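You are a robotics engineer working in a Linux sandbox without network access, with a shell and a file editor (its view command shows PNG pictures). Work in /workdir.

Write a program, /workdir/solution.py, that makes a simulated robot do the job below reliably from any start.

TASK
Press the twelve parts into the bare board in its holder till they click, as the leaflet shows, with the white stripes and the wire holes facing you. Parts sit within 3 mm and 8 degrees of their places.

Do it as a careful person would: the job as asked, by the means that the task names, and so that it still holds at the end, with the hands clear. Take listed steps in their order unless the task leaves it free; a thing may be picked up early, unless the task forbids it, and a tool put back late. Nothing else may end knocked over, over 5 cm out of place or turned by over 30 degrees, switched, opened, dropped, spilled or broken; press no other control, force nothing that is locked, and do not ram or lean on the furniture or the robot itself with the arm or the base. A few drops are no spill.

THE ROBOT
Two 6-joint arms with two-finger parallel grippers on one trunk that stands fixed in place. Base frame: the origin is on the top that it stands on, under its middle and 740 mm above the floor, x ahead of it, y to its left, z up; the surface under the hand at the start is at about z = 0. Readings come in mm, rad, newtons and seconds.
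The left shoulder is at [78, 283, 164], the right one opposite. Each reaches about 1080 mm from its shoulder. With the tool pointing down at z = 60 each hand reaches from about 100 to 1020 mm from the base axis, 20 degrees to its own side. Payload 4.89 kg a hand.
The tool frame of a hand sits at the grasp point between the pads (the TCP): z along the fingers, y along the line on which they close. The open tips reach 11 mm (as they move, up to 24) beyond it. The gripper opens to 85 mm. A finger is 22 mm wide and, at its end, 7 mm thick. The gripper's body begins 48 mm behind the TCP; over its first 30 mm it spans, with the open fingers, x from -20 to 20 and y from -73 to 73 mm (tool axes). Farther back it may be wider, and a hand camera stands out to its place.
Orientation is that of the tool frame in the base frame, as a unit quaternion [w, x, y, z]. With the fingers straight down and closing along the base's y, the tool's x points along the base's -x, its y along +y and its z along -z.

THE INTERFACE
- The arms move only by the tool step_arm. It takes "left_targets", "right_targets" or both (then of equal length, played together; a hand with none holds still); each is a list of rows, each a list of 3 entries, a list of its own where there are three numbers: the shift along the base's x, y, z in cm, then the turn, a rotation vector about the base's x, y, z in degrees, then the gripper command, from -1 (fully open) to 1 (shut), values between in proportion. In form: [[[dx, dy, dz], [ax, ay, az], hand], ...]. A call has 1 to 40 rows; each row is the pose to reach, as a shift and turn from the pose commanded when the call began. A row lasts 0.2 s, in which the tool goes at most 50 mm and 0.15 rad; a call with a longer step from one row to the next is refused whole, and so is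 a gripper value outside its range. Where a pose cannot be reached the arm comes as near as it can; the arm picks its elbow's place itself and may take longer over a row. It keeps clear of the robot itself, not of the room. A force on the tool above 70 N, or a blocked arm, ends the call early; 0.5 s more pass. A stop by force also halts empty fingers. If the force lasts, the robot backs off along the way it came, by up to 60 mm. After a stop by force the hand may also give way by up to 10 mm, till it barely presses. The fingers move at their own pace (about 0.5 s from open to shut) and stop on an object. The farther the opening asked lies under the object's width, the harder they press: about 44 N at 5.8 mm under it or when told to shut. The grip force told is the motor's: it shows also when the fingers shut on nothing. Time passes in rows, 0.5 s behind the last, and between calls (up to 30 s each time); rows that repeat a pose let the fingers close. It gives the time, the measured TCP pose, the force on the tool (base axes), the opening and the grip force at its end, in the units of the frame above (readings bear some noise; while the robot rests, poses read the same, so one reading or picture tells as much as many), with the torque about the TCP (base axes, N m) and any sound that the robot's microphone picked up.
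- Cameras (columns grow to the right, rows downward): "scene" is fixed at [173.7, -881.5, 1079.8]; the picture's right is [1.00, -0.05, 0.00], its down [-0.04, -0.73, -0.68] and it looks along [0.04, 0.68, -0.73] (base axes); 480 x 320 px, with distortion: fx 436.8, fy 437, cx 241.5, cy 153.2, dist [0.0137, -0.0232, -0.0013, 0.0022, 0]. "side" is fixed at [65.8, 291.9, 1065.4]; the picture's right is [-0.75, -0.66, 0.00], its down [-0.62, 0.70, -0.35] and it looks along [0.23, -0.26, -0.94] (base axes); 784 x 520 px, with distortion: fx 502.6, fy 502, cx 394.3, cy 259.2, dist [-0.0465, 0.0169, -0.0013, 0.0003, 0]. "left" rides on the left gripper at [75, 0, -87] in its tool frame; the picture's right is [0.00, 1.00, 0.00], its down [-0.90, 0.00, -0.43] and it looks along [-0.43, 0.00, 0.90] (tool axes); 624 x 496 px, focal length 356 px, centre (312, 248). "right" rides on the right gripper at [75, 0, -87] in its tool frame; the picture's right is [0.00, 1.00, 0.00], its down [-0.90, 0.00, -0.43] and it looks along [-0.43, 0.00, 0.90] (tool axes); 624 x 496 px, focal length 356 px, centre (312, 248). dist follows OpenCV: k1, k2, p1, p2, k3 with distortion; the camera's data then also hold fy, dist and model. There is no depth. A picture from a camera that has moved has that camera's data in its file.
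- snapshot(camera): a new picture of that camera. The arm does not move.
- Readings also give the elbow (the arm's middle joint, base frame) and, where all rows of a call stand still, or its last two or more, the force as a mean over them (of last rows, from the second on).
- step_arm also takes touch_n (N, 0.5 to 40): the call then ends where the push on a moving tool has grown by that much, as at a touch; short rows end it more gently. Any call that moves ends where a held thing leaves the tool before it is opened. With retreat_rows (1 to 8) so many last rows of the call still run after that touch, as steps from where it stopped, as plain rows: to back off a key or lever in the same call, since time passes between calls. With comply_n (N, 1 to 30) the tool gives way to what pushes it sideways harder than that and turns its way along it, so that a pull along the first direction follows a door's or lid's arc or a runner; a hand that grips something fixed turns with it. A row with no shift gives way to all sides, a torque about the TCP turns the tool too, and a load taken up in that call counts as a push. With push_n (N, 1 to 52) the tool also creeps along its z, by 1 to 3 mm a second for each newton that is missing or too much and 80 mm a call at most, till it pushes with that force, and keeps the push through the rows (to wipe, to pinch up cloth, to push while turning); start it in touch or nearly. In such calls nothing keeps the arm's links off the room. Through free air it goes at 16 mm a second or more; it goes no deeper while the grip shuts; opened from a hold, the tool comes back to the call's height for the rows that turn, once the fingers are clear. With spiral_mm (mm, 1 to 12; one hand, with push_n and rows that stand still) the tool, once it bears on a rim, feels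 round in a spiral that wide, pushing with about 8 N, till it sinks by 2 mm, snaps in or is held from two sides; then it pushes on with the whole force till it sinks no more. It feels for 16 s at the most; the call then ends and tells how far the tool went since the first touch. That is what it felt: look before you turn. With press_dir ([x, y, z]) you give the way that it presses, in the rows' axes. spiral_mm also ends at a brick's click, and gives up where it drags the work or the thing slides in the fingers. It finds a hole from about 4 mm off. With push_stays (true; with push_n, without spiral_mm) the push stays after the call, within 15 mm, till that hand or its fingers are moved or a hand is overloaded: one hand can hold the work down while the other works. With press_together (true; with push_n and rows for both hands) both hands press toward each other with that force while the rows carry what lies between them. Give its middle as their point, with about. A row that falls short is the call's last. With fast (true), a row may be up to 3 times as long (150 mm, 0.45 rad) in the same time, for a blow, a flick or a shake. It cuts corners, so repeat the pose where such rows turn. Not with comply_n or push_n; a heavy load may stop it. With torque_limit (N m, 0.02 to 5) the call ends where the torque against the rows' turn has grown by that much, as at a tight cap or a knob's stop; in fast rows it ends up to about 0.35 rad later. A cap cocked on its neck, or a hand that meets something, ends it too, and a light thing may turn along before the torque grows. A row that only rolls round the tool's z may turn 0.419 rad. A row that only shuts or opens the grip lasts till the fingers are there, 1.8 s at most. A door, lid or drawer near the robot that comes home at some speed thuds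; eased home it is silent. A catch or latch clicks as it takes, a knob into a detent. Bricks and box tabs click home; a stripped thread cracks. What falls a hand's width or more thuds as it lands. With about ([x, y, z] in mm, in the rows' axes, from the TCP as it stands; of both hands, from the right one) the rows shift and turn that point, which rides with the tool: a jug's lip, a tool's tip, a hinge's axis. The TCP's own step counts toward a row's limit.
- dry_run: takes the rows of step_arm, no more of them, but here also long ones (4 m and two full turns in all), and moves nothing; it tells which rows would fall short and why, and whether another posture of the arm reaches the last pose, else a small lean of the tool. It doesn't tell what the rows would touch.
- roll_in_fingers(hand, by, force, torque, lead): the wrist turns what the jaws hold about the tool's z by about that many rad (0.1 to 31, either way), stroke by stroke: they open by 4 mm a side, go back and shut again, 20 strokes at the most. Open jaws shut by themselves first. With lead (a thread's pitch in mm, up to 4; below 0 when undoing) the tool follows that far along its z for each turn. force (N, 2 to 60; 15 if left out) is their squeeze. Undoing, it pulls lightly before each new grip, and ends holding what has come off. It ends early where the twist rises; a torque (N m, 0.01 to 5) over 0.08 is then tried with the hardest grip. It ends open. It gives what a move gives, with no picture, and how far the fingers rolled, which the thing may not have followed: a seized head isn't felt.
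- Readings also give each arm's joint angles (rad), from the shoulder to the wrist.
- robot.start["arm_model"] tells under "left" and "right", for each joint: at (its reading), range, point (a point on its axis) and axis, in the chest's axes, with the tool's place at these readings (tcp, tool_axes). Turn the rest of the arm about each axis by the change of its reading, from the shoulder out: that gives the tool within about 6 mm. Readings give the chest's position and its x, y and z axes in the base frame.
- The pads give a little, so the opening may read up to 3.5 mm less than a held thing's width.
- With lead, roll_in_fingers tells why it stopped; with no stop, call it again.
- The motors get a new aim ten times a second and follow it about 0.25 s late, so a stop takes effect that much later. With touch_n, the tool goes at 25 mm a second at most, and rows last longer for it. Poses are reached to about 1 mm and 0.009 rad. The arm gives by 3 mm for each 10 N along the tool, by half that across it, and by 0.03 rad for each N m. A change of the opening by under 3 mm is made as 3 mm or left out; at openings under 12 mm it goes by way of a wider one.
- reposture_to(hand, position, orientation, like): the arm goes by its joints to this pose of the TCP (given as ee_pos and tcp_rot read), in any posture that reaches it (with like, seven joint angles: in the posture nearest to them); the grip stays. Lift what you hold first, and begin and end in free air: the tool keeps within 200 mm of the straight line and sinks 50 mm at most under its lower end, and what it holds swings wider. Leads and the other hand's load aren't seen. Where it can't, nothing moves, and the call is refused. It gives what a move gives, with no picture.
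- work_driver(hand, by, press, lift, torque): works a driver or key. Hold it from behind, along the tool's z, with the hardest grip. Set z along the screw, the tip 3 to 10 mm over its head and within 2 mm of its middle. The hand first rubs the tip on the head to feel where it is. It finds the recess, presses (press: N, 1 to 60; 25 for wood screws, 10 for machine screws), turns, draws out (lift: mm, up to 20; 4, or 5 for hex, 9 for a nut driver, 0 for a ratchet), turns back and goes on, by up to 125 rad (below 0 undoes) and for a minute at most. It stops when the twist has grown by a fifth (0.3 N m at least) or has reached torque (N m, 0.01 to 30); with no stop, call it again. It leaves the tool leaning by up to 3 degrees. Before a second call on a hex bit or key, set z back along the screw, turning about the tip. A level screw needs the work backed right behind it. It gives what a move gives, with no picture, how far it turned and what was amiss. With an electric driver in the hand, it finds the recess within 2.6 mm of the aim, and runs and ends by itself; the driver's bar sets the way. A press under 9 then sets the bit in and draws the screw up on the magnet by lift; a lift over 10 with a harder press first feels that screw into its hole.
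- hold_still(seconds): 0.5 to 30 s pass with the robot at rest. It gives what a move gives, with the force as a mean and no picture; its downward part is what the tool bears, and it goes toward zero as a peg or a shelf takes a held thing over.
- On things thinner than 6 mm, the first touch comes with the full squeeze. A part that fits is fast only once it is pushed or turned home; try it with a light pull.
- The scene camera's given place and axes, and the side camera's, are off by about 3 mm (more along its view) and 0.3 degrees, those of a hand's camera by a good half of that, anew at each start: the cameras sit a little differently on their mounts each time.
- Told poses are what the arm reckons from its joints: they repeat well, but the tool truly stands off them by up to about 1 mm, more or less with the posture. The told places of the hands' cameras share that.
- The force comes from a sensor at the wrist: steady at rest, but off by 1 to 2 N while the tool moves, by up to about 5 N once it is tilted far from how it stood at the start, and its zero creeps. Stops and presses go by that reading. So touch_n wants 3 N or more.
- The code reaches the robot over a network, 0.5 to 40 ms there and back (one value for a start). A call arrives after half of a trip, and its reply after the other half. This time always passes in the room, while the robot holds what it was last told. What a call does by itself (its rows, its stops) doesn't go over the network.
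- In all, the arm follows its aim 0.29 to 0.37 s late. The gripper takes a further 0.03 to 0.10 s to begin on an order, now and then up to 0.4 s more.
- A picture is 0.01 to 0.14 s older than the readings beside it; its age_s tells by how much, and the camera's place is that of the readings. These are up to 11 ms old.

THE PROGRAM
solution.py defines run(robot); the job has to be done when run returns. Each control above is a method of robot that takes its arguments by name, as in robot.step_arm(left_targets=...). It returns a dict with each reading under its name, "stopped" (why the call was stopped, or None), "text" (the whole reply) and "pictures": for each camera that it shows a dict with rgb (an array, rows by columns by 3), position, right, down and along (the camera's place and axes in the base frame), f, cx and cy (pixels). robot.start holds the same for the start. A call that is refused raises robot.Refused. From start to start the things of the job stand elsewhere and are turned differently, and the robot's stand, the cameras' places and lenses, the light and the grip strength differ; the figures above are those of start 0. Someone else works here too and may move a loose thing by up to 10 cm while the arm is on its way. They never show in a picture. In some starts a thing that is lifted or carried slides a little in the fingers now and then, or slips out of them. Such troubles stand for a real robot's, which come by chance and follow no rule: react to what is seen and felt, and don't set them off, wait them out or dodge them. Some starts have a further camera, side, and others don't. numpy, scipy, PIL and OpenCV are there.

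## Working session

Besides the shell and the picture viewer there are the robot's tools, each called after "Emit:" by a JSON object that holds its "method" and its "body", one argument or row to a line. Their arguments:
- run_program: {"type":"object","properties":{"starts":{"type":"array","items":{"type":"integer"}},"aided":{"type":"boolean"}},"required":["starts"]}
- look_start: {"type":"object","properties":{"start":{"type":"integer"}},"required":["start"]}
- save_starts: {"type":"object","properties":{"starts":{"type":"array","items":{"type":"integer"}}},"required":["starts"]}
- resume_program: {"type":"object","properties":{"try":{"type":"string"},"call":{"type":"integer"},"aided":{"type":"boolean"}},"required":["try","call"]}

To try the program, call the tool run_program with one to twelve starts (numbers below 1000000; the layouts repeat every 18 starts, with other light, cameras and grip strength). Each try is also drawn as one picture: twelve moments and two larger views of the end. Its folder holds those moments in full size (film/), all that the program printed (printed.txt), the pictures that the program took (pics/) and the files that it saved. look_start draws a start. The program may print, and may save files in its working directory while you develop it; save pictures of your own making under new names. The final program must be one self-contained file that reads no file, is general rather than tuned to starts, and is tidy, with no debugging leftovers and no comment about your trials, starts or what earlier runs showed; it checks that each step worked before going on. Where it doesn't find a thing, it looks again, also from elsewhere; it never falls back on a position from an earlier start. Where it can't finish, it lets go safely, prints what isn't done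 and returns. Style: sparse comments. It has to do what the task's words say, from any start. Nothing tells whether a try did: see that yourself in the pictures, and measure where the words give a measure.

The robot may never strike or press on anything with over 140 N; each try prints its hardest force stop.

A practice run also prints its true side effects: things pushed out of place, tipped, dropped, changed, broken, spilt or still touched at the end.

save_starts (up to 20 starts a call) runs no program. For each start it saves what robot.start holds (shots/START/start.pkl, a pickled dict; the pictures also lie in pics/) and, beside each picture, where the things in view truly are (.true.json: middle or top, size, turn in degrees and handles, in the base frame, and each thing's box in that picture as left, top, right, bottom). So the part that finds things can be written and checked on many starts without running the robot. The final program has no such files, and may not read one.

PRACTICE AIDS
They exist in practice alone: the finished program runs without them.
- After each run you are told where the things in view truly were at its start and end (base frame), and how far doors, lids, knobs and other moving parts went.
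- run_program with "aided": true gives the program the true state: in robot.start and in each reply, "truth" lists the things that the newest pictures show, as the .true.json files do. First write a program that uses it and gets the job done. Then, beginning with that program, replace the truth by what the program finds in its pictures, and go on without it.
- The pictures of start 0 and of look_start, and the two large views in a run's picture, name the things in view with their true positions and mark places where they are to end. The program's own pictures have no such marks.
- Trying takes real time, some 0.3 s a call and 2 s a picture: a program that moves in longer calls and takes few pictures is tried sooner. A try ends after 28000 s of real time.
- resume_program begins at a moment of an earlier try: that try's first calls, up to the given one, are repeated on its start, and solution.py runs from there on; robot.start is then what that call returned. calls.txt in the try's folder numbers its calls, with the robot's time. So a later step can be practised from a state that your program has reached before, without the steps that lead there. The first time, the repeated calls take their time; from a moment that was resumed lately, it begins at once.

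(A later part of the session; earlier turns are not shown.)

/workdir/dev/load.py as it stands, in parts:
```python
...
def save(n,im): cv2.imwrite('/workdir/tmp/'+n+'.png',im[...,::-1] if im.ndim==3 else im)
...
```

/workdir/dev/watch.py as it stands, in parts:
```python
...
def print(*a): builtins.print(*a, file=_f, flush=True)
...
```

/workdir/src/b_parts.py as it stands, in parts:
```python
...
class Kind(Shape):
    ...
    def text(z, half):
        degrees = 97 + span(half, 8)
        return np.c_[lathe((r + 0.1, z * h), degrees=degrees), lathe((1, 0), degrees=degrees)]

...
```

Emit:
{"method": "run_program", "body": {
  "starts": [200,201,202,203,204,205,206,207,208,209,210,211],
  "aided": false
}}

```text
start 200: the program ran to its end; ended at 601 s after 310 calls; force stops 0; side effects: none; picture: runs/029_start200/film.png
truly, at the start (base frame, mm): black capacitor middle [352.0, 356.0, 31.0], turned -114.0 degrees; black capacitor middle [271.0, -399.0, 31.0], turned 167.0 degrees; yellow transformer middle [296.0, 232.0, 27.0], turned -24.0 degrees; heat sink middle [302.0, -266.0, 28.0], turned -103.0 degrees; copper choke middle [226.0, 263.0, 26.0], turned -114.0 degrees; red film capacitor middle [228.0, -249.0, 19.0], turned -13.0 degrees; brown capacitor middle [254.0, 325.0, 23.0], turned -24.0 degrees; brown capacitor middle [286.0, -333.0, 23.0], turned -103.0 degrees; blue relay middle [324.0, 294.0, 21.0], turned -114.0 degrees; blue relay middle [197.0, -381.0, 21.0], turned -103.0 degrees; orange terminal block middle [282.0, 387.0, 20.0], turned -114.0 degrees; grey terminal block middle [212.0, -315.0, 20.0], turned -103.0 degrees; leaflet middle [528.0, 22.0, 133.0], turned -94.0 degrees; right parts tray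 middle [249.0, -324.0, 6.0], turned -103.0 degrees; left parts tray middle [289.0, 309.0, 6.0], turned -114.0 degrees
truly, at the end (base frame, mm): black capacitor middle [308.0, 60.0, 50.0], turned -90.0 degrees; black capacitor middle [308.0, 14.0, 50.0], turned -90.0 degrees; yellow transformer middle [306.0, -38.0, 46.0], turned -90.0 degrees; heat sink middle [312.0, -105.0, 47.0], turned -90.0 degrees; copper choke middle [256.0, 54.0, 45.0], turned -90.0 degrees; red film capacitor middle [256.0, 0.0, 38.0], turned -90.0 degrees; brown capacitor middle [260.0, -110.0, 42.0], turned -90.0 degrees; brown capacitor middle [260.0, -66.0, 42.0], turned -90.0 degrees; blue relay middle [208.0, 0.0, 40.0], turned 90.0 degrees; blue relay middle [208.0, -52.0, 40.0], turned -91.0 degrees; orange terminal block middle [204.0, 54.0, 39.0], turned -91.0 degrees; grey terminal block middle [204.0, -110.0, 39.0], turned -90.0 degrees; left parts tray middle [289.0, 309.0, 6.0], turned -114.0 degrees; right parts tray middle [249.0, -324.0, 6.0], turned -103.0 degrees

start 201: the program ran to its end; ended at 568 s after 298 calls; force stops 0; side effects: none; picture: runs/029_start201/film.png
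truly, at the start (base frame, mm): black capacitor middle [320.0, 428.0, 31.0], turned -73.0 degrees; black capacitor middle [333.0, -336.0, 31.0], turned -155.0 degrees; yellow transformer middle [359.0, 298.0, 27.0], turned 17.0 degrees; heat sink middle [275.0, -213.0, 28.0], turned -65.0 degrees; copper choke middle [286.0, 276.0, 26.0], turned -73.0 degrees; red film capacitor middle [207.0, -245.0, 19.0], turned 25.0 degrees; brown capacitor middle [266.0, 341.0, 23.0], turned 17.0 degrees; brown capacitor middle [304.0, -274.0, 23.0], turned -65.0 degrees; blue relay middle [339.0, 363.0, 21.0], turned -73.0 degrees; blue relay middle [264.0, -368.0, 21.0], turned -65.0 degrees; orange terminal block middle [247.0, 407.0, 20.0], turned -73.0 degrees; grey terminal block middle [235.0, -307.0, 20.0], turned -65.0 degrees; leaflet middle [554.0, 8.0, 133.0], turned -83.0 degrees; left parts tray middle [303.0, 352.0, 6.0], turned -73.0 degrees
truly, at the end (base frame, mm): black capacitor middle [358.0, 64.0, 50.0], turned -90.0 degrees; black capacitor middle [358.0, 110.0, 50.0], turned -89.0 degrees; yellow transformer middle [356.0, 12.0, 46.0], turned -90.0 degrees; heat sink middle [362.0, -55.0, 47.0], turned -91.0 degrees; copper choke middle [306.0, 104.0, 45.0], turned -90.0 degrees; red film capacitor middle [306.0, 50.0, 38.0], turned -90.0 degrees; brown capacitor middle [310.0, -60.0, 42.0], turned -89.0 degrees; brown capacitor middle [310.0, -16.0, 42.0], turned -90.0 degrees; blue relay middle [258.0, 50.0, 40.0], turned -90.0 degrees; blue relay middle [258.0, -2.0, 40.0], turned -90.0 degrees; orange terminal block middle [254.0, 104.0, 39.0], turned -89.0 degrees; grey terminal block middle [254.0, -60.0, 39.0], turned -90.0 degrees; left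 parts tray middle [303.0, 352.0, 6.0], turned -73.0 degrees; right parts tray middle [270.0, -291.0, 6.0], turned -65.0 degrees

start 202: the program ran to its end; ended at 1321 s after 638 calls; force stops 0; side effects: none; picture: runs/029_start202/film.png
truly, at the start (base frame, mm): black capacitor middle [362.0, 409.0, 31.0], turned -104.0 degrees; black capacitor middle [340.0, -367.0, 31.0], turned -158.0 degrees; yellow transformer middle [330.0, 277.0, 27.0], turned -14.0 degrees; heat sink middle [289.0, -241.0, 28.0], turned -68.0 degrees; copper choke middle [256.0, 296.0, 26.0], turned -104.0 degrees; red film capacitor middle [219.0, -270.0, 19.0], turned 22.0 degrees; brown capacitor middle [272.0, 362.0, 23.0], turned -14.0 degrees; brown capacitor middle [315.0, -304.0, 23.0], turned -68.0 degrees; blue relay middle [346.0, 343.0, 21.0], turned -104.0 degrees; blue relay middle [270.0, -396.0, 21.0], turned -68.0 degrees; orange terminal block middle [289.0, 428.0, 20.0], turned -104.0 degrees; grey terminal block middle [244.0, -333.0, 20.0], turned -68.0 degrees; leaflet middle [560.0, 71.0, 133.0], turned -97.0 degrees; right parts tray middle [280.0, -318.0, 6.0], turned -68.0 degrees; left parts tray middle [309.0, 352.0, 6.0], turned -104.0 degrees
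truly, at the end (base frame, mm): black capacitor middle [358.0, 110.0, 50.0], turned -90.0 degrees; black capacitor middle [358.0, 64.0, 50.0], turned -90.0 degrees; yellow transformer middle [356.0, 12.0, 46.0], turned -90.0 degrees; heat sink middle [362.0, -55.0, 47.0], turned -89.0 degrees; copper choke middle [306.0, 104.0, 45.0], turned -90.0 degrees; red film capacitor middle [306.0, 50.0, 38.0], turned -89.0 degrees; brown capacitor middle [310.0, -60.0, 42.0], turned -90.0 degrees; brown capacitor middle [310.0, -16.0, 42.0], turned -89.0 degrees; blue relay middle [258.0, 50.0, 40.0], turned -90.0 degrees; blue relay middle [258.0, -2.0, 40.0], turned -90.0 degrees; orange terminal block middle [254.0, 104.0, 39.0], turned -91.0 degrees; grey terminal block middle [254.0, -60.0, 39.0], turned -90.0 degrees; left parts tray middle [309.0, 352.0, 6.0], turned -104.0 degrees; right parts tray middle [280.0, -318.0, 6.0], turned -68.0 degrees
the black capacitor is not in its place
the copper choke is not where it was

start 203: the program ran to its end; ended at 1751 s after 909 calls; force stops 0; side effects: none; picture: runs/029_start203/film.png
truly, at the start (base frame, mm): black capacitor middle [355.0, 395.0, 31.0], turned -75.0 degrees; black capacitor middle [245.0, -378.0, 31.0], turned 164.0 degrees; yellow transformer middle [389.0, 264.0, 27.0], turned 15.0 degrees; heat sink middle [283.0, -248.0, 28.0], turned -106.0 degrees; copper choke middle [315.0, 244.0, 26.0], turned -75.0 degrees; red film capacitor middle [211.0, -226.0, 19.0], turned -16.0 degrees; brown capacitor middle [298.0, 310.0, 23.0], turned 15.0 degrees; brown capacitor middle [264.0, -313.0, 23.0], turned -106.0 degrees; blue relay middle [372.0, 329.0, 21.0],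 turned -75.0 degrees; blue relay middle [172.0, -357.0, 21.0], turned -106.0 degrees; orange terminal block middle [281.0, 376.0, 20.0], turned -75.0 degrees; grey terminal block middle [191.0, -292.0, 20.0], turned -106.0 degrees; left parts tray middle [335.0, 320.0, 6.0], turned -75.0 degrees; leaflet middle [599.0, -3.0, 133.0], turned -89.0 degrees
truly, at the end (base frame, mm): black capacitor middle [358.0, 110.0, 50.0], turned -90.0 degrees; black capacitor middle [358.0, 64.0, 50.0], turned -90.0 degrees; yellow transformer middle [356.0, 12.0, 46.0], turned -90.0 degrees; heat sink middle [362.0, -55.0, 47.0], turned -90.0 degrees; copper choke middle [306.0, 104.0, 45.0], turned -90.0 degrees; red film capacitor middle [306.0, 50.0, 38.0], turned -90.0 degrees; brown capacitor middle [310.0, -16.0, 42.0], turned -90.0 degrees; brown capacitor middle [310.0, -60.0, 42.0], turned -89.0 degrees; blue relay middle [258.0, 50.0, 40.0], turned -90.0 degrees; blue relay middle [258.0, -2.0, 40.0], turned -90.0 degrees; orange terminal block middle [254.0, 104.0, 39.0], turned -90.0 degrees; grey terminal block middle [254.0, -60.0, 39.0], turned -90.0 degrees; left parts tray middle [335.0, 320.0, 6.0], turned -75.0 degrees; right parts tray middle [226.0, -302.0, 6.0], turned -106.0 degrees
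the right hand stopped in row 5 (right hand): the held thing left the tool; the commanded pose is now the measured one
the right hand stopped in row 14 (right hand): the held thing left the tool; the commanded pose is now the measured one
the right hand stopped in row 5 (right hand): the held thing left the tool; the commanded pose is now the measured one
the right hand did not reach its pose

start 204: the program ran to its end; ended at 579 s after 302 calls; force stops 0; side effects: none; picture: runs/029_start204/film.png
truly, at the start (base frame, mm): black capacitor middle [300.0, 484.0, 31.0], turned -92.0 degrees; black capacitor middle [186.0, -285.0, 31.0], turned 179.0 degrees; yellow transformer middle [296.0, 348.0, 27.0], turned -2.0 degrees; heat sink middle [189.0, -149.0, 28.0], turned -91.0 degrees; copper choke middle [220.0, 350.0, 26.0], turned -92.0 degrees; red film capacitor middle [113.0, -147.0, 19.0], turned -1.0 degrees; brown capacitor middle [222.0, 418.0, 23.0], turned -2.0 degrees; brown capacitor middle [187.0, -217.0, 23.0], turned -91.0 degrees; blue relay middle [298.0, 416.0, 21.0], turned -92.0 degrees; blue relay middle [110.0, -283.0, 21.0], turned -91.0 degrees; orange terminal block middle [224.0, 486.0, 20.0], turned -92.0 degrees; grey terminal block middle [111.0, -215.0, 20.0], turned -91.0 degrees; leaflet middle [501.0, 153.0, 133.0], turned -91.0 degrees; left parts tray middle [260.0, 417.0, 6.0], turned -92.0 degrees
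truly, at the end (base frame, mm): black capacitor middle [308.0, 160.0, 50.0], turned -90.0 degrees; black capacitor middle [308.0, 114.0, 50.0], turned -90.0 degrees; yellow transformer middle [306.0, 62.0, 46.0], turned -90.0 degrees; heat sink middle [312.0, -5.0, 47.0], turned -90.0 degrees; copper choke middle [256.0, 154.0, 45.0], turned 90.0 degrees; red film capacitor middle [256.0, 100.0, 38.0], turned 90.0 degrees; brown capacitor middle [260.0, -10.0, 42.0], turned -88.0 degrees; brown capacitor middle [260.0, 34.0, 42.0], turned -88.0 degrees; blue relay middle [208.0, 100.0, 40.0], turned -90.0 degrees; blue relay middle [208.0, 48.0, 40.0], turned -90.0 degrees; orange terminal block middle [204.0, 154.0, 39.0], turned -90.0 degrees; grey terminal block middle [204.0, -10.0, 39.0], turned -90.0 degrees; left parts tray middle [260.0, 417.0, 6.0], turned -92.0 degrees; leaflet middle [501.0, 153.0, 133.0], turned -91.0 degrees

start 205: the program ran to its end; ended at 763 s after 394 calls; force stops 0; side effects: none; picture: runs/029_start205/film.png
truly, at the start (base frame, mm): black capacitor middle [359.0, 483.0, 31.0], turned -85.0 degrees; black capacitor middle [287.0, -247.0, 31.0], turned -150.0 degrees; yellow transformer middle [370.0, 348.0, 27.0], turned 5.0 degrees; heat sink middle [219.0, -129.0, 28.0], turned -60.0 degrees; copper choke middle [294.0, 342.0, 26.0], turned -85.0 degrees; red film capacitor middle [153.0, -167.0, 19.0], turned 30.0 degrees; brown capacitor middle [288.0, 409.0, 23.0], turned 5.0 degrees; brown capacitor middle [253.0, -188.0, 23.0], turned -60.0 degrees; blue relay middle [364.0, 415.0, 21.0], turned -85.0 degrees; blue relay middle [221.0, -285.0, 21.0], turned -60.0 degrees; orange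 terminal block middle [283.0, 477.0, 20.0], turned -85.0 degrees; grey terminal block middle [187.0, -226.0, 20.0], turned -60.0 degrees; left parts tray middle [326.0, 412.0, 6.0], turned -85.0 degrees; leaflet middle [555.0, 84.0, 133.0], turned -95.0 degrees; right parts tray middle [220.0, -207.0, 6.0], turned -60.0 degrees
truly, at the end (base frame, mm): black capacitor middle [358.0, 210.0, 50.0], turned -91.0 degrees; black capacitor middle [358.0, 164.0, 50.0], turned -91.0 degrees; yellow transformer middle [356.0, 112.0, 46.0], turned -90.0 degrees; heat sink middle [362.0, 45.0, 47.0], turned -89.0 degrees; copper choke middle [306.0, 204.0, 45.0], turned -90.0 degrees; red film capacitor middle [306.0, 150.0, 38.0], turned 89.0 degrees; brown capacitor middle [310.0, 40.0, 42.0], turned -90.0 degrees; brown capacitor middle [310.0, 84.0, 42.0], turned -90.0 degrees; blue relay middle [258.0, 150.0, 40.0], turned -90.0 degrees; blue relay middle [258.0, 98.0, 40.0], turned -90.0 degrees; orange terminal block middle [254.0, 204.0, 39.0], turned -90.0 degrees; grey terminal block middle [254.0, 40.0, 39.0], turned -90.0 degrees; left parts tray middle [326.0, 412.0, 6.0], turned -85.0 degrees; right parts tray middle [220.0, -207.0, 6.0], turned -60.0 degrees
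the left hand stopped in row 19 (left hand): the held thing left the tool; the commanded pose is now the measured one

start 206: the program ran to its end; ended at 586 s after 296 calls; force stops 0; side effects: none; picture: runs/029_start206/film.png
truly, at the start (base frame, mm): black capacitor middle [309.0, 402.0, 31.0], turned -65.0 degrees; black capacitor middle [376.0, -338.0, 31.0], turned -168.0 degrees; yellow transformer middle [366.0, 278.0, 27.0], turned 25.0 degrees; heat sink middle [348.0, -205.0, 28.0], turned -78.0 degrees; copper choke middle [297.0, 246.0, 26.0], turned -65.0 degrees; red film capacitor middle [274.0, -221.0, 19.0], turned 12.0 degrees; brown capacitor middle [269.0, 308.0, 23.0], turned 25.0 degrees; brown capacitor middle [362.0, -272.0, 23.0], turned -78.0 degrees; blue relay middle [338.0, 340.0, 21.0], turned -65.0 degrees; blue relay middle [302.0, -354.0, 21.0], turned -78.0 degrees; orange terminal block middle [240.0, 370.0, 20.0], turned -65.0 degrees; grey terminal block middle [288.0, -287.0, 20.0], turned -78.0 degrees; leaflet middle [577.0, 1.0, 133.0], turned -91.0 degrees; right parts tray middle [325.0, -280.0, 6.0], turned -78.0 degrees; left parts tray middle [303.0, 324.0, 6.0], turned -65.0 degrees
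truly, at the end (base frame, mm): black capacitor middle [358.0, 64.0, 50.0], turned -89.0 degrees; black capacitor middle [358.0, 110.0, 50.0], turned -90.0 degrees; yellow transformer middle [356.0, 12.0, 46.0], turned -90.0 degrees; heat sink middle [362.0, -55.0, 47.0], turned -90.0 degrees; copper choke middle [306.0, 104.0, 45.0], turned -90.0 degrees; red film capacitor middle [306.0, 50.0, 38.0], turned 90.0 degrees; brown capacitor middle [310.0, -60.0, 42.0], turned -90.0 degrees; brown capacitor middle [310.0, -16.0, 42.0], turned -90.0 degrees; blue relay middle [258.0, 50.0, 40.0], turned -90.0 degrees; blue relay middle [258.0, -2.0, 40.0], turned -90.0 degrees; orange terminal block middle [254.0, 104.0, 39.0], turned -90.0 degrees; grey terminal block middle [254.0, -60.0, 39.0], turned -90.0 degrees; left parts tray middle [303.0, 324.0, 6.0], turned -65.0 degrees; right parts tray middle [325.0, -280.0, 6.0], turned -78.0 degrees

start 207: the program ran to its end; ended at 586 s after 296 calls; force stops 0; side effects: none; picture: runs/029_start207/film.png
truly, at the start (base frame, mm): black capacitor middle [249.0, 318.0, 31.0], turned -84.0 degrees; black capacitor middle [354.0, -477.0, 31.0], turned 176.0 degrees; yellow transformer middle [264.0, 183.0, 27.0], turned 6.0 degrees; heat sink middle [365.0, -341.0, 28.0], turned -94.0 degrees; copper choke middle [188.0, 175.0, 26.0], turned -84.0 degrees; red film capacitor middle [289.0, -335.0, 19.0], turned -4.0 degrees; brown capacitor middle [181.0, 242.0, 23.0], turned 6.0 degrees; brown capacitor middle [359.0, -409.0, 23.0], turned -94.0 degrees; blue relay middle [256.0, 250.0, 21.0], turned -84.0 degrees; blue relay middle [279.0, -471.0, 21.0], turned -94.0 degrees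; orange terminal block middle [174.0, 310.0, 20.0], turned -84.0 degrees; grey terminal block middle [284.0, -403.0, 20.0], turned -94.0 degrees; leaflet middle [559.0, -132.0, 133.0], turned -94.0 degrees; left parts tray middle [219.0, 246.0, 6.0], turned -84.0 degrees
truly, at the end (base frame, mm): black capacitor middle [358.0, 10.0, 50.0], turned -89.0 degrees; black capacitor middle [358.0, -36.0, 50.0], turned -90.0 degrees; yellow transformer middle [356.0, -88.0, 46.0], turned -90.0 degrees; heat sink middle [362.0, -155.0, 47.0], turned -90.0 degrees; copper choke middle [306.0, 4.0, 45.0], turned -90.0 degrees; red film capacitor middle [306.0, -50.0, 38.0], turned -90.0 degrees; brown capacitor middle [310.0, -160.0, 42.0], turned -90.0 degrees; brown capacitor middle [310.0, -116.0, 42.0], turned -91.0 degrees; blue relay middle [258.0, -50.0, 40.0], turned -90.0 degrees; blue relay middle [258.0, -102.0, 40.0], turned -90.0 degrees; orange terminal block middle [254.0, 4.0, 39.0], turned -90.0 degrees; grey terminal block middle [254.0, -160.0, 39.0], turned -90.0 degrees; right parts tray middle [322.0, -406.0, 6.0], turned -94.0 degrees; left parts tray middle [219.0, 246.0, 6.0], turned -84.0 degrees; leaflet middle [559.0, -132.0, 133.0], turned -94.0 degrees

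start 208: the program ran to its end; ended at 597 s after 302 calls; force stops 0; side effects: none; picture: runs/029_start208/film.png
truly, at the start (base frame, mm): black capacitor middle [402.0, 517.0, 31.0], turned -99.0 degrees; black capacitor middle [227.0, -261.0, 31.0], turned -170.0 degrees; yellow transformer middle [381.0, 382.0, 27.0], turned -9.0 degrees; heat sink middle [203.0, -128.0, 28.0], turned -80.0 degrees; copper choke middle [306.0, 394.0, 26.0], turned -99.0 degrees; red film capacitor middle [128.0, -141.0, 19.0], turned 10.0 degrees; brown capacitor middle [316.0, 461.0, 23.0], turned -9.0 degrees; brown capacitor middle [215.0, -195.0, 23.0], turned -80.0 degrees; blue relay middle [392.0, 450.0, 21.0], turned -99.0 degrees; blue relay middle [153.0, -275.0, 21.0], turned -80.0 degrees; orange terminal block middle [327.0, 528.0, 20.0], turned -99.0 degrees; grey terminal block middle [141.0, -208.0, 20.0], turned -80.0 degrees; leaflet middle [570.0, 50.0, 133.0], turned -94.0 degrees; right parts tray middle [178.0, -201.0, 6.0], turned -80.0 degrees
truly, at the end (base frame, mm): black capacitor middle [358.0, 210.0, 50.0], turned -91.0 degrees; black capacitor middle [358.0, 164.0, 50.0], turned -91.0 degrees; yellow transformer middle [356.0, 112.0, 46.0], turned -90.0 degrees; heat sink middle [362.0, 45.0, 47.0], turned -90.0 degrees; copper choke middle [306.0, 204.0, 45.0], turned -90.0 degrees; red film capacitor middle [306.0, 150.0, 38.0], turned 90.0 degrees; brown capacitor middle [310.0, 40.0, 42.0], turned -90.0 degrees; brown capacitor middle [310.0, 84.0, 42.0], turned -90.0 degrees; blue relay middle [258.0, 150.0, 40.0], turned 91.0 degrees; blue relay middle [258.0, 98.0, 40.0], turned -90.0 degrees; orange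 terminal block middle [254.0, 204.0, 39.0], turned -90.0 degrees; grey terminal block middle [254.0, 40.0, 39.0], turned -90.0 degrees; left parts tray middle [354.0, 455.0, 6.0], turned -99.0 degrees

start 209: the program ran to its end; ended at 562 s after 300 calls; force stops 0; side effects: none; picture: runs/029_start209/film.png
truly, at the start (base frame, mm): black capacitor middle [254.0, 223.0, 31.0], turned -86.0 degrees; black capacitor middle [303.0, -570.0, 31.0], turned -163.0 degrees; yellow transformer middle [264.0, 87.0, 27.0], turned 4.0 degrees; heat sink middle [263.0, -440.0, 28.0], turned -73.0 degrees; copper choke middle [188.0, 82.0, 26.0], turned -86.0 degrees; red film capacitor middle [190.0, -462.0, 19.0], turned 17.0 degrees; brown capacitor middle [183.0, 149.0, 23.0], turned 4.0 degrees; brown capacitor middle [283.0, -505.0, 23.0], turned -73.0 degrees; blue relay middle [259.0, 155.0, 21.0], turned -86.0 degrees; blue relay middle [231.0, -592.0, 21.0], turned -73.0 degrees; orange terminal block middle [178.0, 217.0, 20.0], turned -86.0 degrees; grey terminal block middle [210.0, -527.0, 20.0], turned -73.0 degrees; leaflet middle [588.0, -267.0, 133.0], turned -95.0 degrees; left parts tray middle [221.0, 152.0, 6.0], turned -86.0 degrees
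truly, at the end (base frame, mm): black capacitor middle [358.0, -90.0, 50.0], turned -90.0 degrees; black capacitor middle [358.0, -136.0, 50.0], turned -90.0 degrees; yellow transformer middle [356.0, -188.0, 46.0], turned -90.0 degrees; heat sink middle [362.0, -255.0, 47.0], turned -90.0 degrees; copper choke middle [306.0, -96.0, 45.0], turned -90.0 degrees; red film capacitor middle [306.0, -150.0, 38.0], turned -90.0 degrees; brown capacitor middle [310.0, -216.0, 42.0], turned -91.0 degrees; brown capacitor middle [310.0, -260.0, 42.0], turned -90.0 degrees; blue relay middle [258.0, -150.0, 40.0], turned -90.0 degrees; blue relay middle [258.0, -202.0, 40.0], turned -90.0 degrees; orange terminal block middle [254.0, -96.0, 39.0], turned -90.0 degrees; grey terminal block middle [254.0, -260.0, 39.0], turned -90.0 degrees; leaflet middle [588.0, -267.0, 133.0], turned -95.0 degrees; right parts tray middle [247.0, -516.0, 6.0], turned -73.0 degrees

start 210: the program ran to its end; ended at 584 s after 300 calls; force stops 0; side effects: none; picture: runs/029_start210/film.png
truly, at the start (base frame, mm): black capacitor middle [250.0, 408.0, 31.0], turned -67.0 degrees; black capacitor middle [239.0, -347.0, 31.0], turned 178.0 degrees; yellow transformer middle [303.0, 282.0, 27.0], turned 23.0 degrees; heat sink middle [244.0, -211.0, 28.0], turned -92.0 degrees; copper choke middle [233.0, 253.0, 26.0], turned -67.0 degrees; red film capacitor middle [168.0, -208.0, 19.0], turned -2.0 degrees; brown capacitor middle [206.0, 316.0, 23.0], turned 23.0 degrees; brown capacitor middle [242.0, -279.0, 23.0], turned -92.0 degrees; blue relay middle [277.0, 345.0, 21.0], turned -67.0 degrees; blue relay middle [163.0, -344.0, 21.0], turned -92.0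 degrees; orange terminal block middle [180.0, 379.0, 20.0], turned -67.0 degrees; grey terminal block middle [166.0, -276.0, 20.0], turned -92.0 degrees; leaflet middle [571.0, -88.0, 133.0], turned -98.0 degrees; left parts tray middle [241.0, 330.0, 6.0], turned -67.0 degrees; right parts tray middle [204.0, -278.0, 6.0], turned -92.0 degrees
truly, at the end (base frame, mm): black capacitor middle [358.0, 110.0, 50.0], turned -90.0 degrees; black capacitor middle [358.0, 64.0, 50.0], turned -90.0 degrees; yellow transformer middle [356.0, 12.0, 46.0], turned -90.0 degrees; heat sink middle [362.0, -55.0, 47.0], turned -90.0 degrees; copper choke middle [306.0, 104.0, 45.0], turned -90.0 degrees; red film capacitor middle [306.0, 50.0, 38.0], turned -90.0 degrees; brown capacitor middle [310.0, -60.0, 42.0], turned -90.0 degrees; brown capacitor middle [310.0, -16.0, 42.0], turned -88.0 degrees; blue relay middle [258.0, 50.0, 40.0], turned -90.0 degrees; blue relay middle [258.0, -2.0, 40.0], turned -90.0 degrees; orange terminal block middle [254.0, 104.0, 39.0], turned -89.0 degrees; grey terminal block middle [254.0, -60.0, 39.0], turned -90.0 degrees; left parts tray middle [241.0, 330.0, 6.0], turned -67.0 degrees; right parts tray middle [204.0, -278.0, 6.0], turned -92.0 degrees

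start 211: the program ran to its end; ended at 590 s after 302 calls; force stops 0; side effects: none; picture: runs/029_start211/film.png
truly, at the start (base frame, mm): black capacitor middle [355.0, 487.0, 31.0], turned -85.0 degrees; black capacitor middle [192.0, -279.0, 31.0], turned 151.0 degrees; yellow transformer middle [366.0, 351.0, 27.0], turned 5.0 degrees; heat sink middle [259.0, -161.0, 28.0], turned -119.0 degrees; copper choke middle [291.0, 345.0, 26.0], turned -85.0 degrees; red film capacitor middle [193.0, -124.0, 19.0], turned -29.0 degrees; brown capacitor middle [285.0, 413.0, 23.0], turned 5.0 degrees; brown capacitor middle [226.0, -220.0, 23.0], turned -119.0 degrees; blue relay middle [361.0, 419.0, 21.0], turned -85.0 degrees; blue relay middle [126.0, -242.0, 21.0], turned -119.0 degrees; orange terminal block middle [280.0, 480.0, 20.0], turned -85.0 degrees; grey terminal block middle [159.0, -183.0, 20.0], turned -119.0 degrees; leaflet middle [602.0, 108.0, 133.0], turned -88.0 degrees; left parts tray middle [323.0, 416.0, 6.0], turned -85.0 degrees
truly, at the end (base frame, mm): black capacitor middle [358.0, 210.0, 50.0], turned -90.0 degrees; black capacitor middle [358.0, 164.0, 50.0], turned -90.0 degrees; yellow transformer middle [356.0, 112.0, 46.0], turned -90.0 degrees; heat sink middle [362.0, 45.0, 47.0], turned -89.0 degrees; copper choke middle [306.0, 204.0, 45.0], turned -89.0 degrees; red film capacitor middle [306.0, 150.0, 38.0], turned -91.0 degrees; brown capacitor middle [310.0, 40.0, 42.0], turned -90.0 degrees; brown capacitor middle [310.0, 84.0, 42.0], turned -90.0 degrees; blue relay middle [258.0, 150.0, 40.0], turned -90.0 degrees; blue relay middle [258.0, 98.0, 40.0], turned -90.0 degrees;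 orange terminal block middle [254.0, 204.0, 39.0], turned -90.0 degrees; grey terminal block middle [254.0, 40.0, 39.0], turned -90.0 degrees; left parts tray middle [323.0, 416.0, 6.0], turned -85.0 degrees; right parts tray middle [193.0, -201.0, 6.0], turned -119.0 degrees
```

View /workdir/runs/029_start202/film.png

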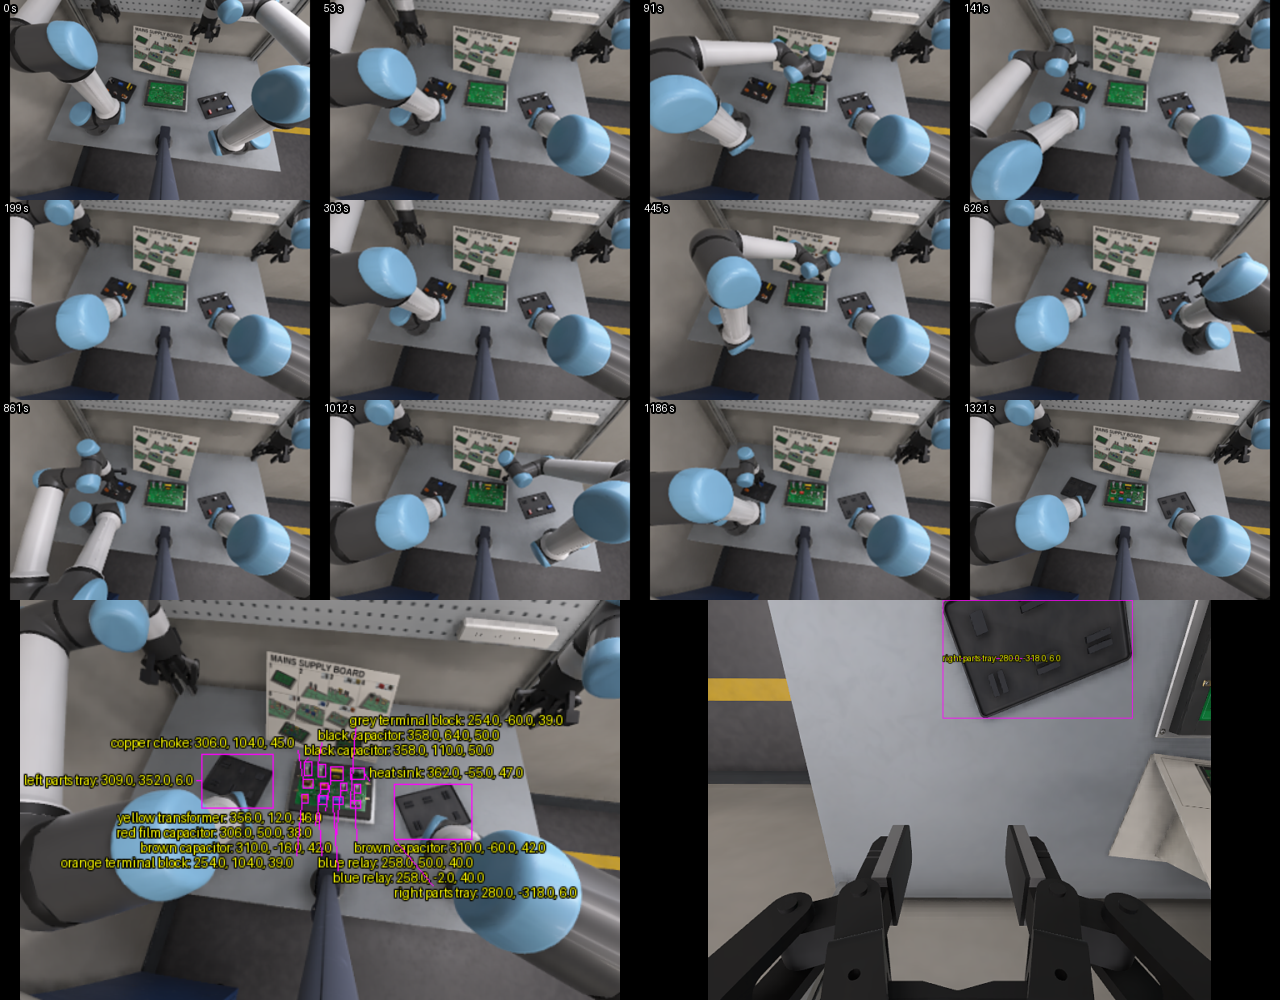

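View /workdir/runs/029_start203/film.png

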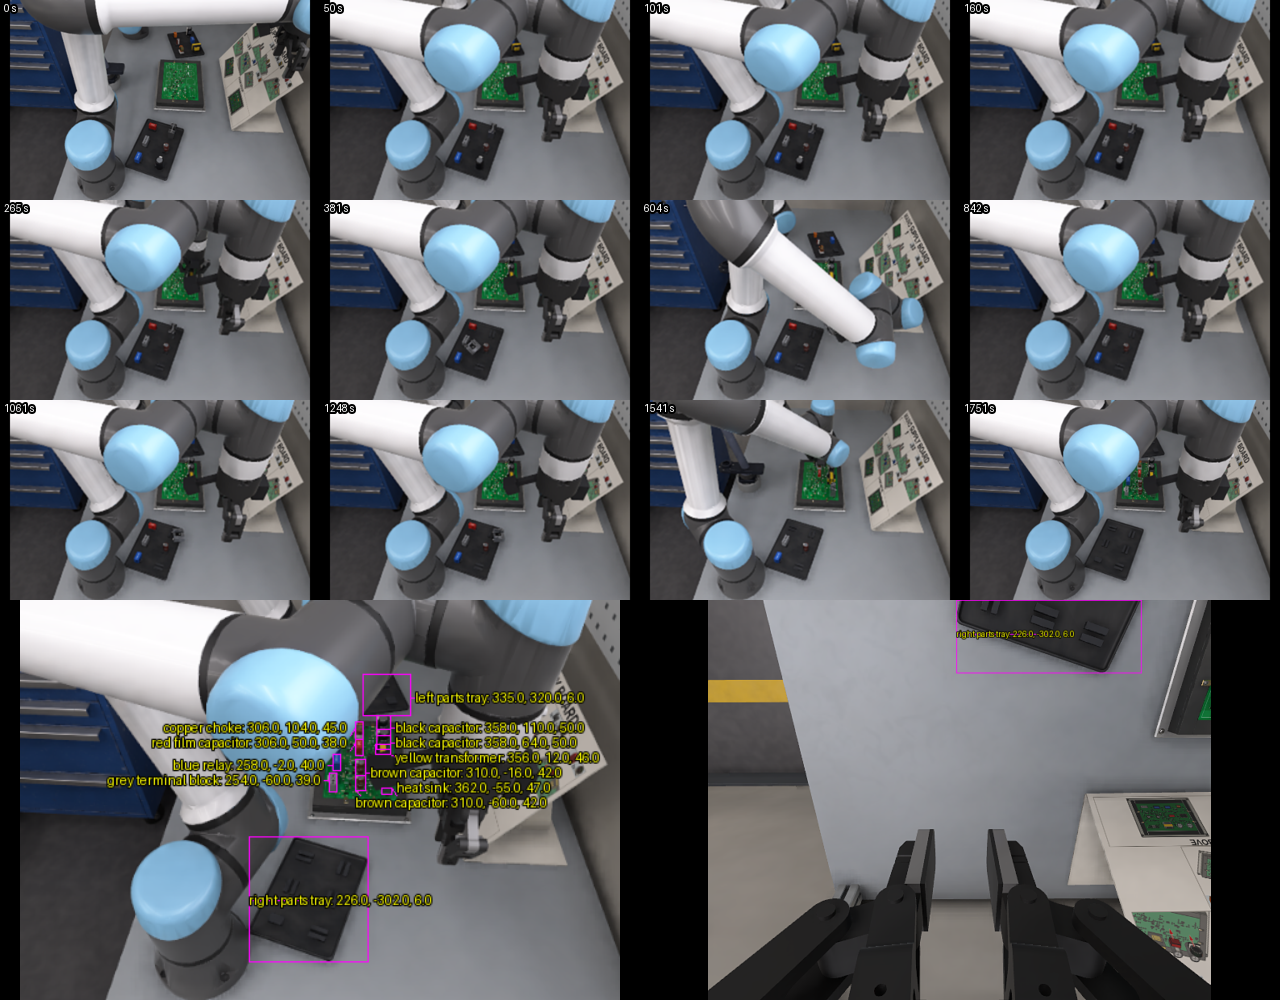

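```bash
cd /workdir && cp solution.py tmp/good_029.py && ls runs/029_start202 && ls runs/029_start202/pics | wc -l && sed -n 1,110p runs/029_start202/calls.txt | cut -c1-220
```

```text
calls.txt
film
film.png
pics
printed.txt
solution.py
268
1 0.1 s dry_run
2 1.5 s step_arm
3 1.5 s dry_run
4 3.0 s step_arm
5 3.0 s dry_run
6 5.5 s step_arm
7 5.5 s dry_run
8 8.6 s step_arm
9 8.6 s dry_run
10 13.5 s step_arm
11 13.5 s snapshot
12 13.6 s dry_run
13 18.5 s step_arm
14 18.5 s dry_run
15 21.6 s step_arm
16 21.6 s snapshot
17 21.6 s dry_run
18 26.3 s step_arm
19 26.3 s snapshot
20 26.4 s dry_run
21 31.5 s step_arm
22 31.5 s snapshot
23 31.6 s dry_run
24 36.0 s step_arm
25 36.0 s snapshot
26 36.1 s dry_run
27 42.4 s step_arm
28 42.4 s dry_run
29 45.5 s step_arm
30 45.5 s snapshot
31 52.9 s dry_run
32 56.0 s step_arm
33 56.0 s dry_run
34 61.3 s step_arm
35 61.3 s snapshot
36 61.7 s dry_run
37 66.4 s step_arm
38 66.4 s snapshot
39 66.7 s dry_run
40 70.6 s step_arm
41 70.6 s dry_run
42 74.5 s step_arm
43 74.5 s snapshot
44 75.0 s dry_run
45 80.5 s step_arm
46 80.5 s dry_run
47 85.6 s step_arm
48 85.6 s snapshot
49 86.0 s dry_run
50 90.7 s step_arm
51 90.7 s snapshot
52 91.1 s dry_run
53 95.0 s step_arm
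54 95.0 s dry_run
55 98.9 s step_arm
56 98.9 s snapshot
57 99.5 s dry_run
58 104.3 s step_arm
59 104.4 s dry_run
60 108.0 s step_arm
61 108.0 s snapshot
62 108.1 s dry_run
63 113.4 s step_arm
64 113.4 s snapshot
65 113.5 s dry_run
66 117.9 s step_arm
67 117.9 s dry_run
68 122.2 s step_arm
69 122.2 s snapshot
70 127.0 s dry_run
71 132.3 s step_arm
72 132.3 s dry_run
73 135.8 s step_arm
74 135.8 s snapshot
75 135.9 s dry_run
76 141.1 s step_arm
77 141.2 s snapshot
78 141.2 s dry_run
79 145.7 s step_arm
80 145.7 s dry_run
81 150.0 s step_arm
82 150.0 s snapshot
83 157.9 s dry_run
84 157.9 s dry_run
85 162.8 s step_arm
86 162.8 s dry_run
87 167.1 s step_arm
88 167.1 s snapshot
89 170.0 s step_arm
90 171.5 s step_arm
91 173.0 s step_arm
92 173.0 s dry_run
93 177.7 s step_arm
94 177.7 s snapshot
95 179.3 s step_arm
96 181.0 s step_arm
97 188.9 s step_arm
98 190.3 s step_arm
99 192.2 s step_arm
100 192.2 s snapshot
101 193.5 s dry_run
102 198.9 s step_arm
103 199.0 s dry_run
104 199.0 s dry_run
105 203.3 s step_arm
106 203.3 s snapshot
107 206.2 s step_arm
108 207.6 s step_arm
109 209.3 s step_arm
110 209.3 s dry_run
```

```bash
cd /workdir && sed -n 110,215p runs/029_start202/calls.txt | tr '\n' ';' | cut -c1-3000; echo; ls runs/029_start202/pics | grep png | tr '\n' ' '
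```

```text
110 209.3 s dry_run;111 215.0 s step_arm;112 215.0 s snapshot;113 216.7 s step_arm;114 218.1 s step_arm;115 235.6 s step_arm;116 236.8 s step_arm;117 238.7 s step_arm;118 240.6 s step_arm;119 240.6 s snapshot;120 240.8 s dry_run;121 246.7 s step_arm;122 246.7 s snapshot;123 246.8 s dry_run;124 252.1 s step_arm;125 252.1 s snapshot;126 252.2 s dry_run;127 256.6 s step_arm;128 256.6 s dry_run;129 260.9 s step_arm;130 260.9 s snapshot;131 262.6 s step_arm;132 265.9 s step_arm;133 265.9 s dry_run;134 268.0 s step_arm;135 268.0 s dry_run;136 273.5 s step_arm;137 273.5 s snapshot;138 273.6 s dry_run;139 278.2 s step_arm;140 278.2 s snapshot;141 278.3 s dry_run;142 283.4 s step_arm;143 283.4 s snapshot;144 283.4 s dry_run;145 287.9 s step_arm;146 287.9 s snapshot;147 288.0 s dry_run;148 294.3 s step_arm;149 294.3 s dry_run;150 297.8 s step_arm;151 297.8 s snapshot;152 303.2 s dry_run;153 306.3 s step_arm;154 306.3 s dry_run;155 310.0 s step_arm;156 310.0 s snapshot;157 310.1 s dry_run;158 315.3 s step_arm;159 315.4 s snapshot;160 315.4 s dry_run;161 319.9 s step_arm;162 319.9 s dry_run;163 324.2 s step_arm;164 324.2 s snapshot;165 327.3 s dry_run;166 332.6 s step_arm;167 332.6 s dry_run;168 336.1 s step_arm;169 336.1 s snapshot;170 336.1 s dry_run;171 341.4 s step_arm;172 341.4 s snapshot;173 341.5 s dry_run;174 345.9 s step_arm;175 346.0 s dry_run;176 350.2 s step_arm;177 350.2 s snapshot;178 354.3 s dry_run;179 359.6 s step_arm;180 359.6 s snapshot;181 359.7 s dry_run;182 364.9 s step_arm;183 364.9 s snapshot;184 365.0 s dry_run;185 369.5 s step_arm;186 369.5 s dry_run;187 373.8 s step_arm;188 373.8 s snapshot;189 379.4 s dry_run;190 384.6 s step_arm;191 384.6 s snapshot;192 384.7 s dry_run;193 390.0 s step_arm;194 390.0 s snapshot;195 390.1 s dry_run;196 394.5 s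 step_arm;197 394.6 s dry_run;198 398.8 s step_arm;199 398.8 s snapshot;200 398.9 s dry_run;201 402.2 s step_arm;202 402.2 s snapshot;203 402.2 s dry_run;204 406.7 s step_arm;205 406.7 s snapshot;206 406.8 s dry_run;207 411.7 s step_arm;208 411.7 s snapshot;209 411.8 s dry_run;210 415.2 s step_arm;211 415.2 s snapshot;212 445.2 s dry_run;213 450.3 s step_arm;214 450.4 s dry_run;215 450.4 s dry_run;

000_left.png 000_right.png 000_scene.png 000_side.png 013_left.png 019_right.png 022_right.png 026_right.png 029_right.png 035_left.png 042_right.png 046_right.png 052_right.png 059_left.png 063_left.png 069_left.png 075_right.png 079_right.png 085_right.png 091_left.png 095_left.png 101_left.png 109_left.png 116_left.png 123_left.png 130_right.png 137_right.png 145_right.png 148_right.png 152_right.png 157_right.png 165_right.png 168_right.png 172_right.png 175_right.png 180_left.png 186_right.png 189_right.png 195_right.png 200_left.png 204_left.png 209_left.png 213_left.png 216_left.png 221_left.png 225_left.png 228_left.png 233_left.png 237_left.png 240_left.png 243_left.png 246_left.png 255_right.png 264_right.png 272_right.png 275_right.png 281_right.png 286_right.png 291_right.png 295_right.png 298_right.png 305_right.png 311_right.png 320_right.png 323_right.png 328_right.png 331_right.png 334_right.png 337_right.png 341_right.png 345_right.png 352_right.png 358_right.png 364_left.png 371_left.png 377_left.png 383_right.png 389_right.png 396_right.png 402_left.png 411_right.png 415_right.png 418_right.png 421_right.png 426_left.png 431_right.png 434_right.png 440_right.png 445_left.png 448_left.png 453_left.png 456_left.png 460_left.png 465_left.png 468_left.png 471_left.png 476_left.png 479_left.png 482_left.png 486_left.png 489_left.png 499_right.png 508_right.png 516_right.png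 519_right.png 524_right.png 529_right.png 535_right.png 538_right.png 541_right.png 547_right.png 553_right.png 560_right.png 566_right.png 574_right.png 580_right.png 584_right.png 590_right.png 597_right.png 603_left.png 609_left.png 615_left.png 621_left.png 628_left.png 634_left.png 640_right.png 648_right.png 654_right.png 661_left.png 667_left.png 673_left.png 679_right.png 685_right.png 691_right.png 
```

```bash
cd /workdir && python - <<'EOF'
from PIL import Image, ImageDraw
d='runs/029_start202/pics/'
n=['130_right','137_right','145_right','148_right','152_right','157_right','240_left','255_right','264_right']
im=Image.new('RGB',(3*520,3*413))
for i,k in enumerate(n):
    a=Image.open(d+k+'.png').resize((520,413)); ImageDraw.Draw(a).text((4,4),k,fill='yellow'); im.paste(a,(i%3*520,i//3*413))
im.save('tmp/m202.png')
EOF
```

```text
(no output)
```

View /workdir/tmp/m202.png

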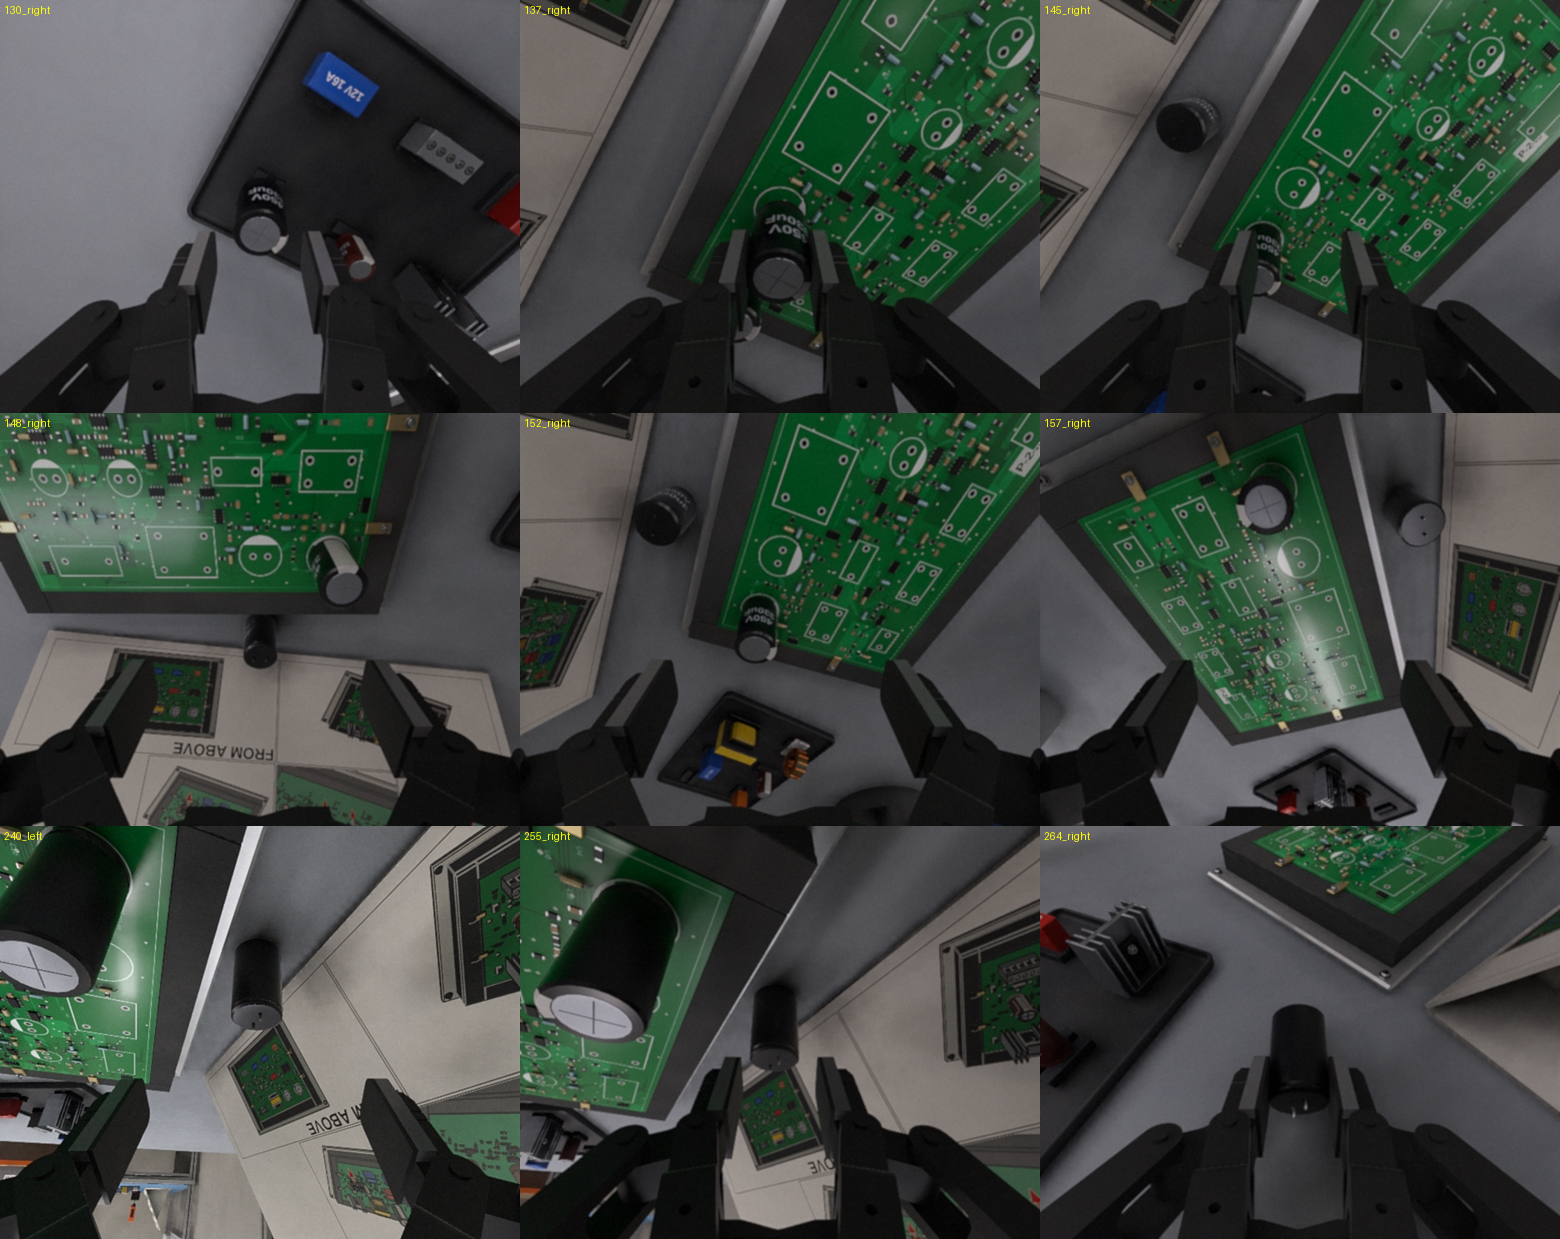

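```bash
cd /workdir && cat dev/cfg.py dev/resume.py | head -90; cat > solution.py <<'EOF'
def run(robot):
    print(robot.start['text'])
    print(robot.start.get('truth'))
    r = robot.snapshot(camera='right')
    print(r.get('truth'))
EOF
```

```text
DONE, UPTO, HINT, RAIL = 9, 10, (142, 328, 7), (229, 428, 11, -95)
CAL = {'left': [[[0.002639440521880843, 0.9999965166707989, 0.0, 310.7639796403226], [-0.9999965166707989, 0.0026394405218808435, 0.0, 20.935635373749626], [0.0, 0.0, 0.9999999999999999, 30.0], [0.0, 0.0, 0.0, 1.0]], [[0.999993017730375, 0.001372890914525785, -0.0034755806759051936, -0.2213921692025072], [-0.0013799298772345706, 0.9999970002618663, -0.002023675073437073, -0.17777488469670746], [0.003472791964951029, 0.0020284570012074976, 0.9999919125063774, -0.3547739028371268], [0.0, 0.0, 0.0, 1.0]]], 'right': [[[0.0003637954648279428, 0.9999999338264278, 0.0, 310.14382892450294], [-0.9999999338264278, 0.0003637954648279446, 0.0, 20.33516450363461], [0.0, 0.0, 1.0, 30.0], [0.0, 0.0, 0.0, 1.0]], [[0.9999970448240977, 0.001745044199766753, -0.0016926794772147745, 2.1648707704714427], [-0.001750491097928724, 0.9999932779068603, -0.0032217886350690344, 0.7709114171389052], [0.0016870459352951715, 0.003224742134473408, 0.9999933774351601, -2.3618711612934473], [0.0, 0.0, 0.0, 1.0]]]}
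import os
def _run(spy):
    if 'arm_model' not in spy.start: spy.start = dict(spy.start, arm_model=MODEL)
    if 'left' not in spy.start.get('pictures', {}): spy.start = dict(spy.start, pictures=spy.robot.snapshot(camera='left')['pictures'])
    job = Job(spy); job.drops = 9; bench = job.bench
    for arm in job.arms: arm.grip(40)
    def measure_board(arm, near):
        job.look_at(near, 215, 0, arms=[arm]); arm.board, arm.mount = map(np.array, CAL[arm.side]); bench.board = arm.board
    job.measure_board = measure_board
    job.survey()
    for name, x, y in SITES[:DONE]:
        p = Part(name, bench.board @ pose((x, y, 0))); p.state = 'seated'; bench.parts.append(p)
    p = Part(SITES[DONE][0], pose(HINT)); p.state = 'lost'; bench.parts.append(p)
    job.take_stock()
    p = Part(SITES[DONE][0], flat(*RAIL)); bench.note_rails(p)
    for site in SITES[DONE:UPTO]: job.fit(*site)
```

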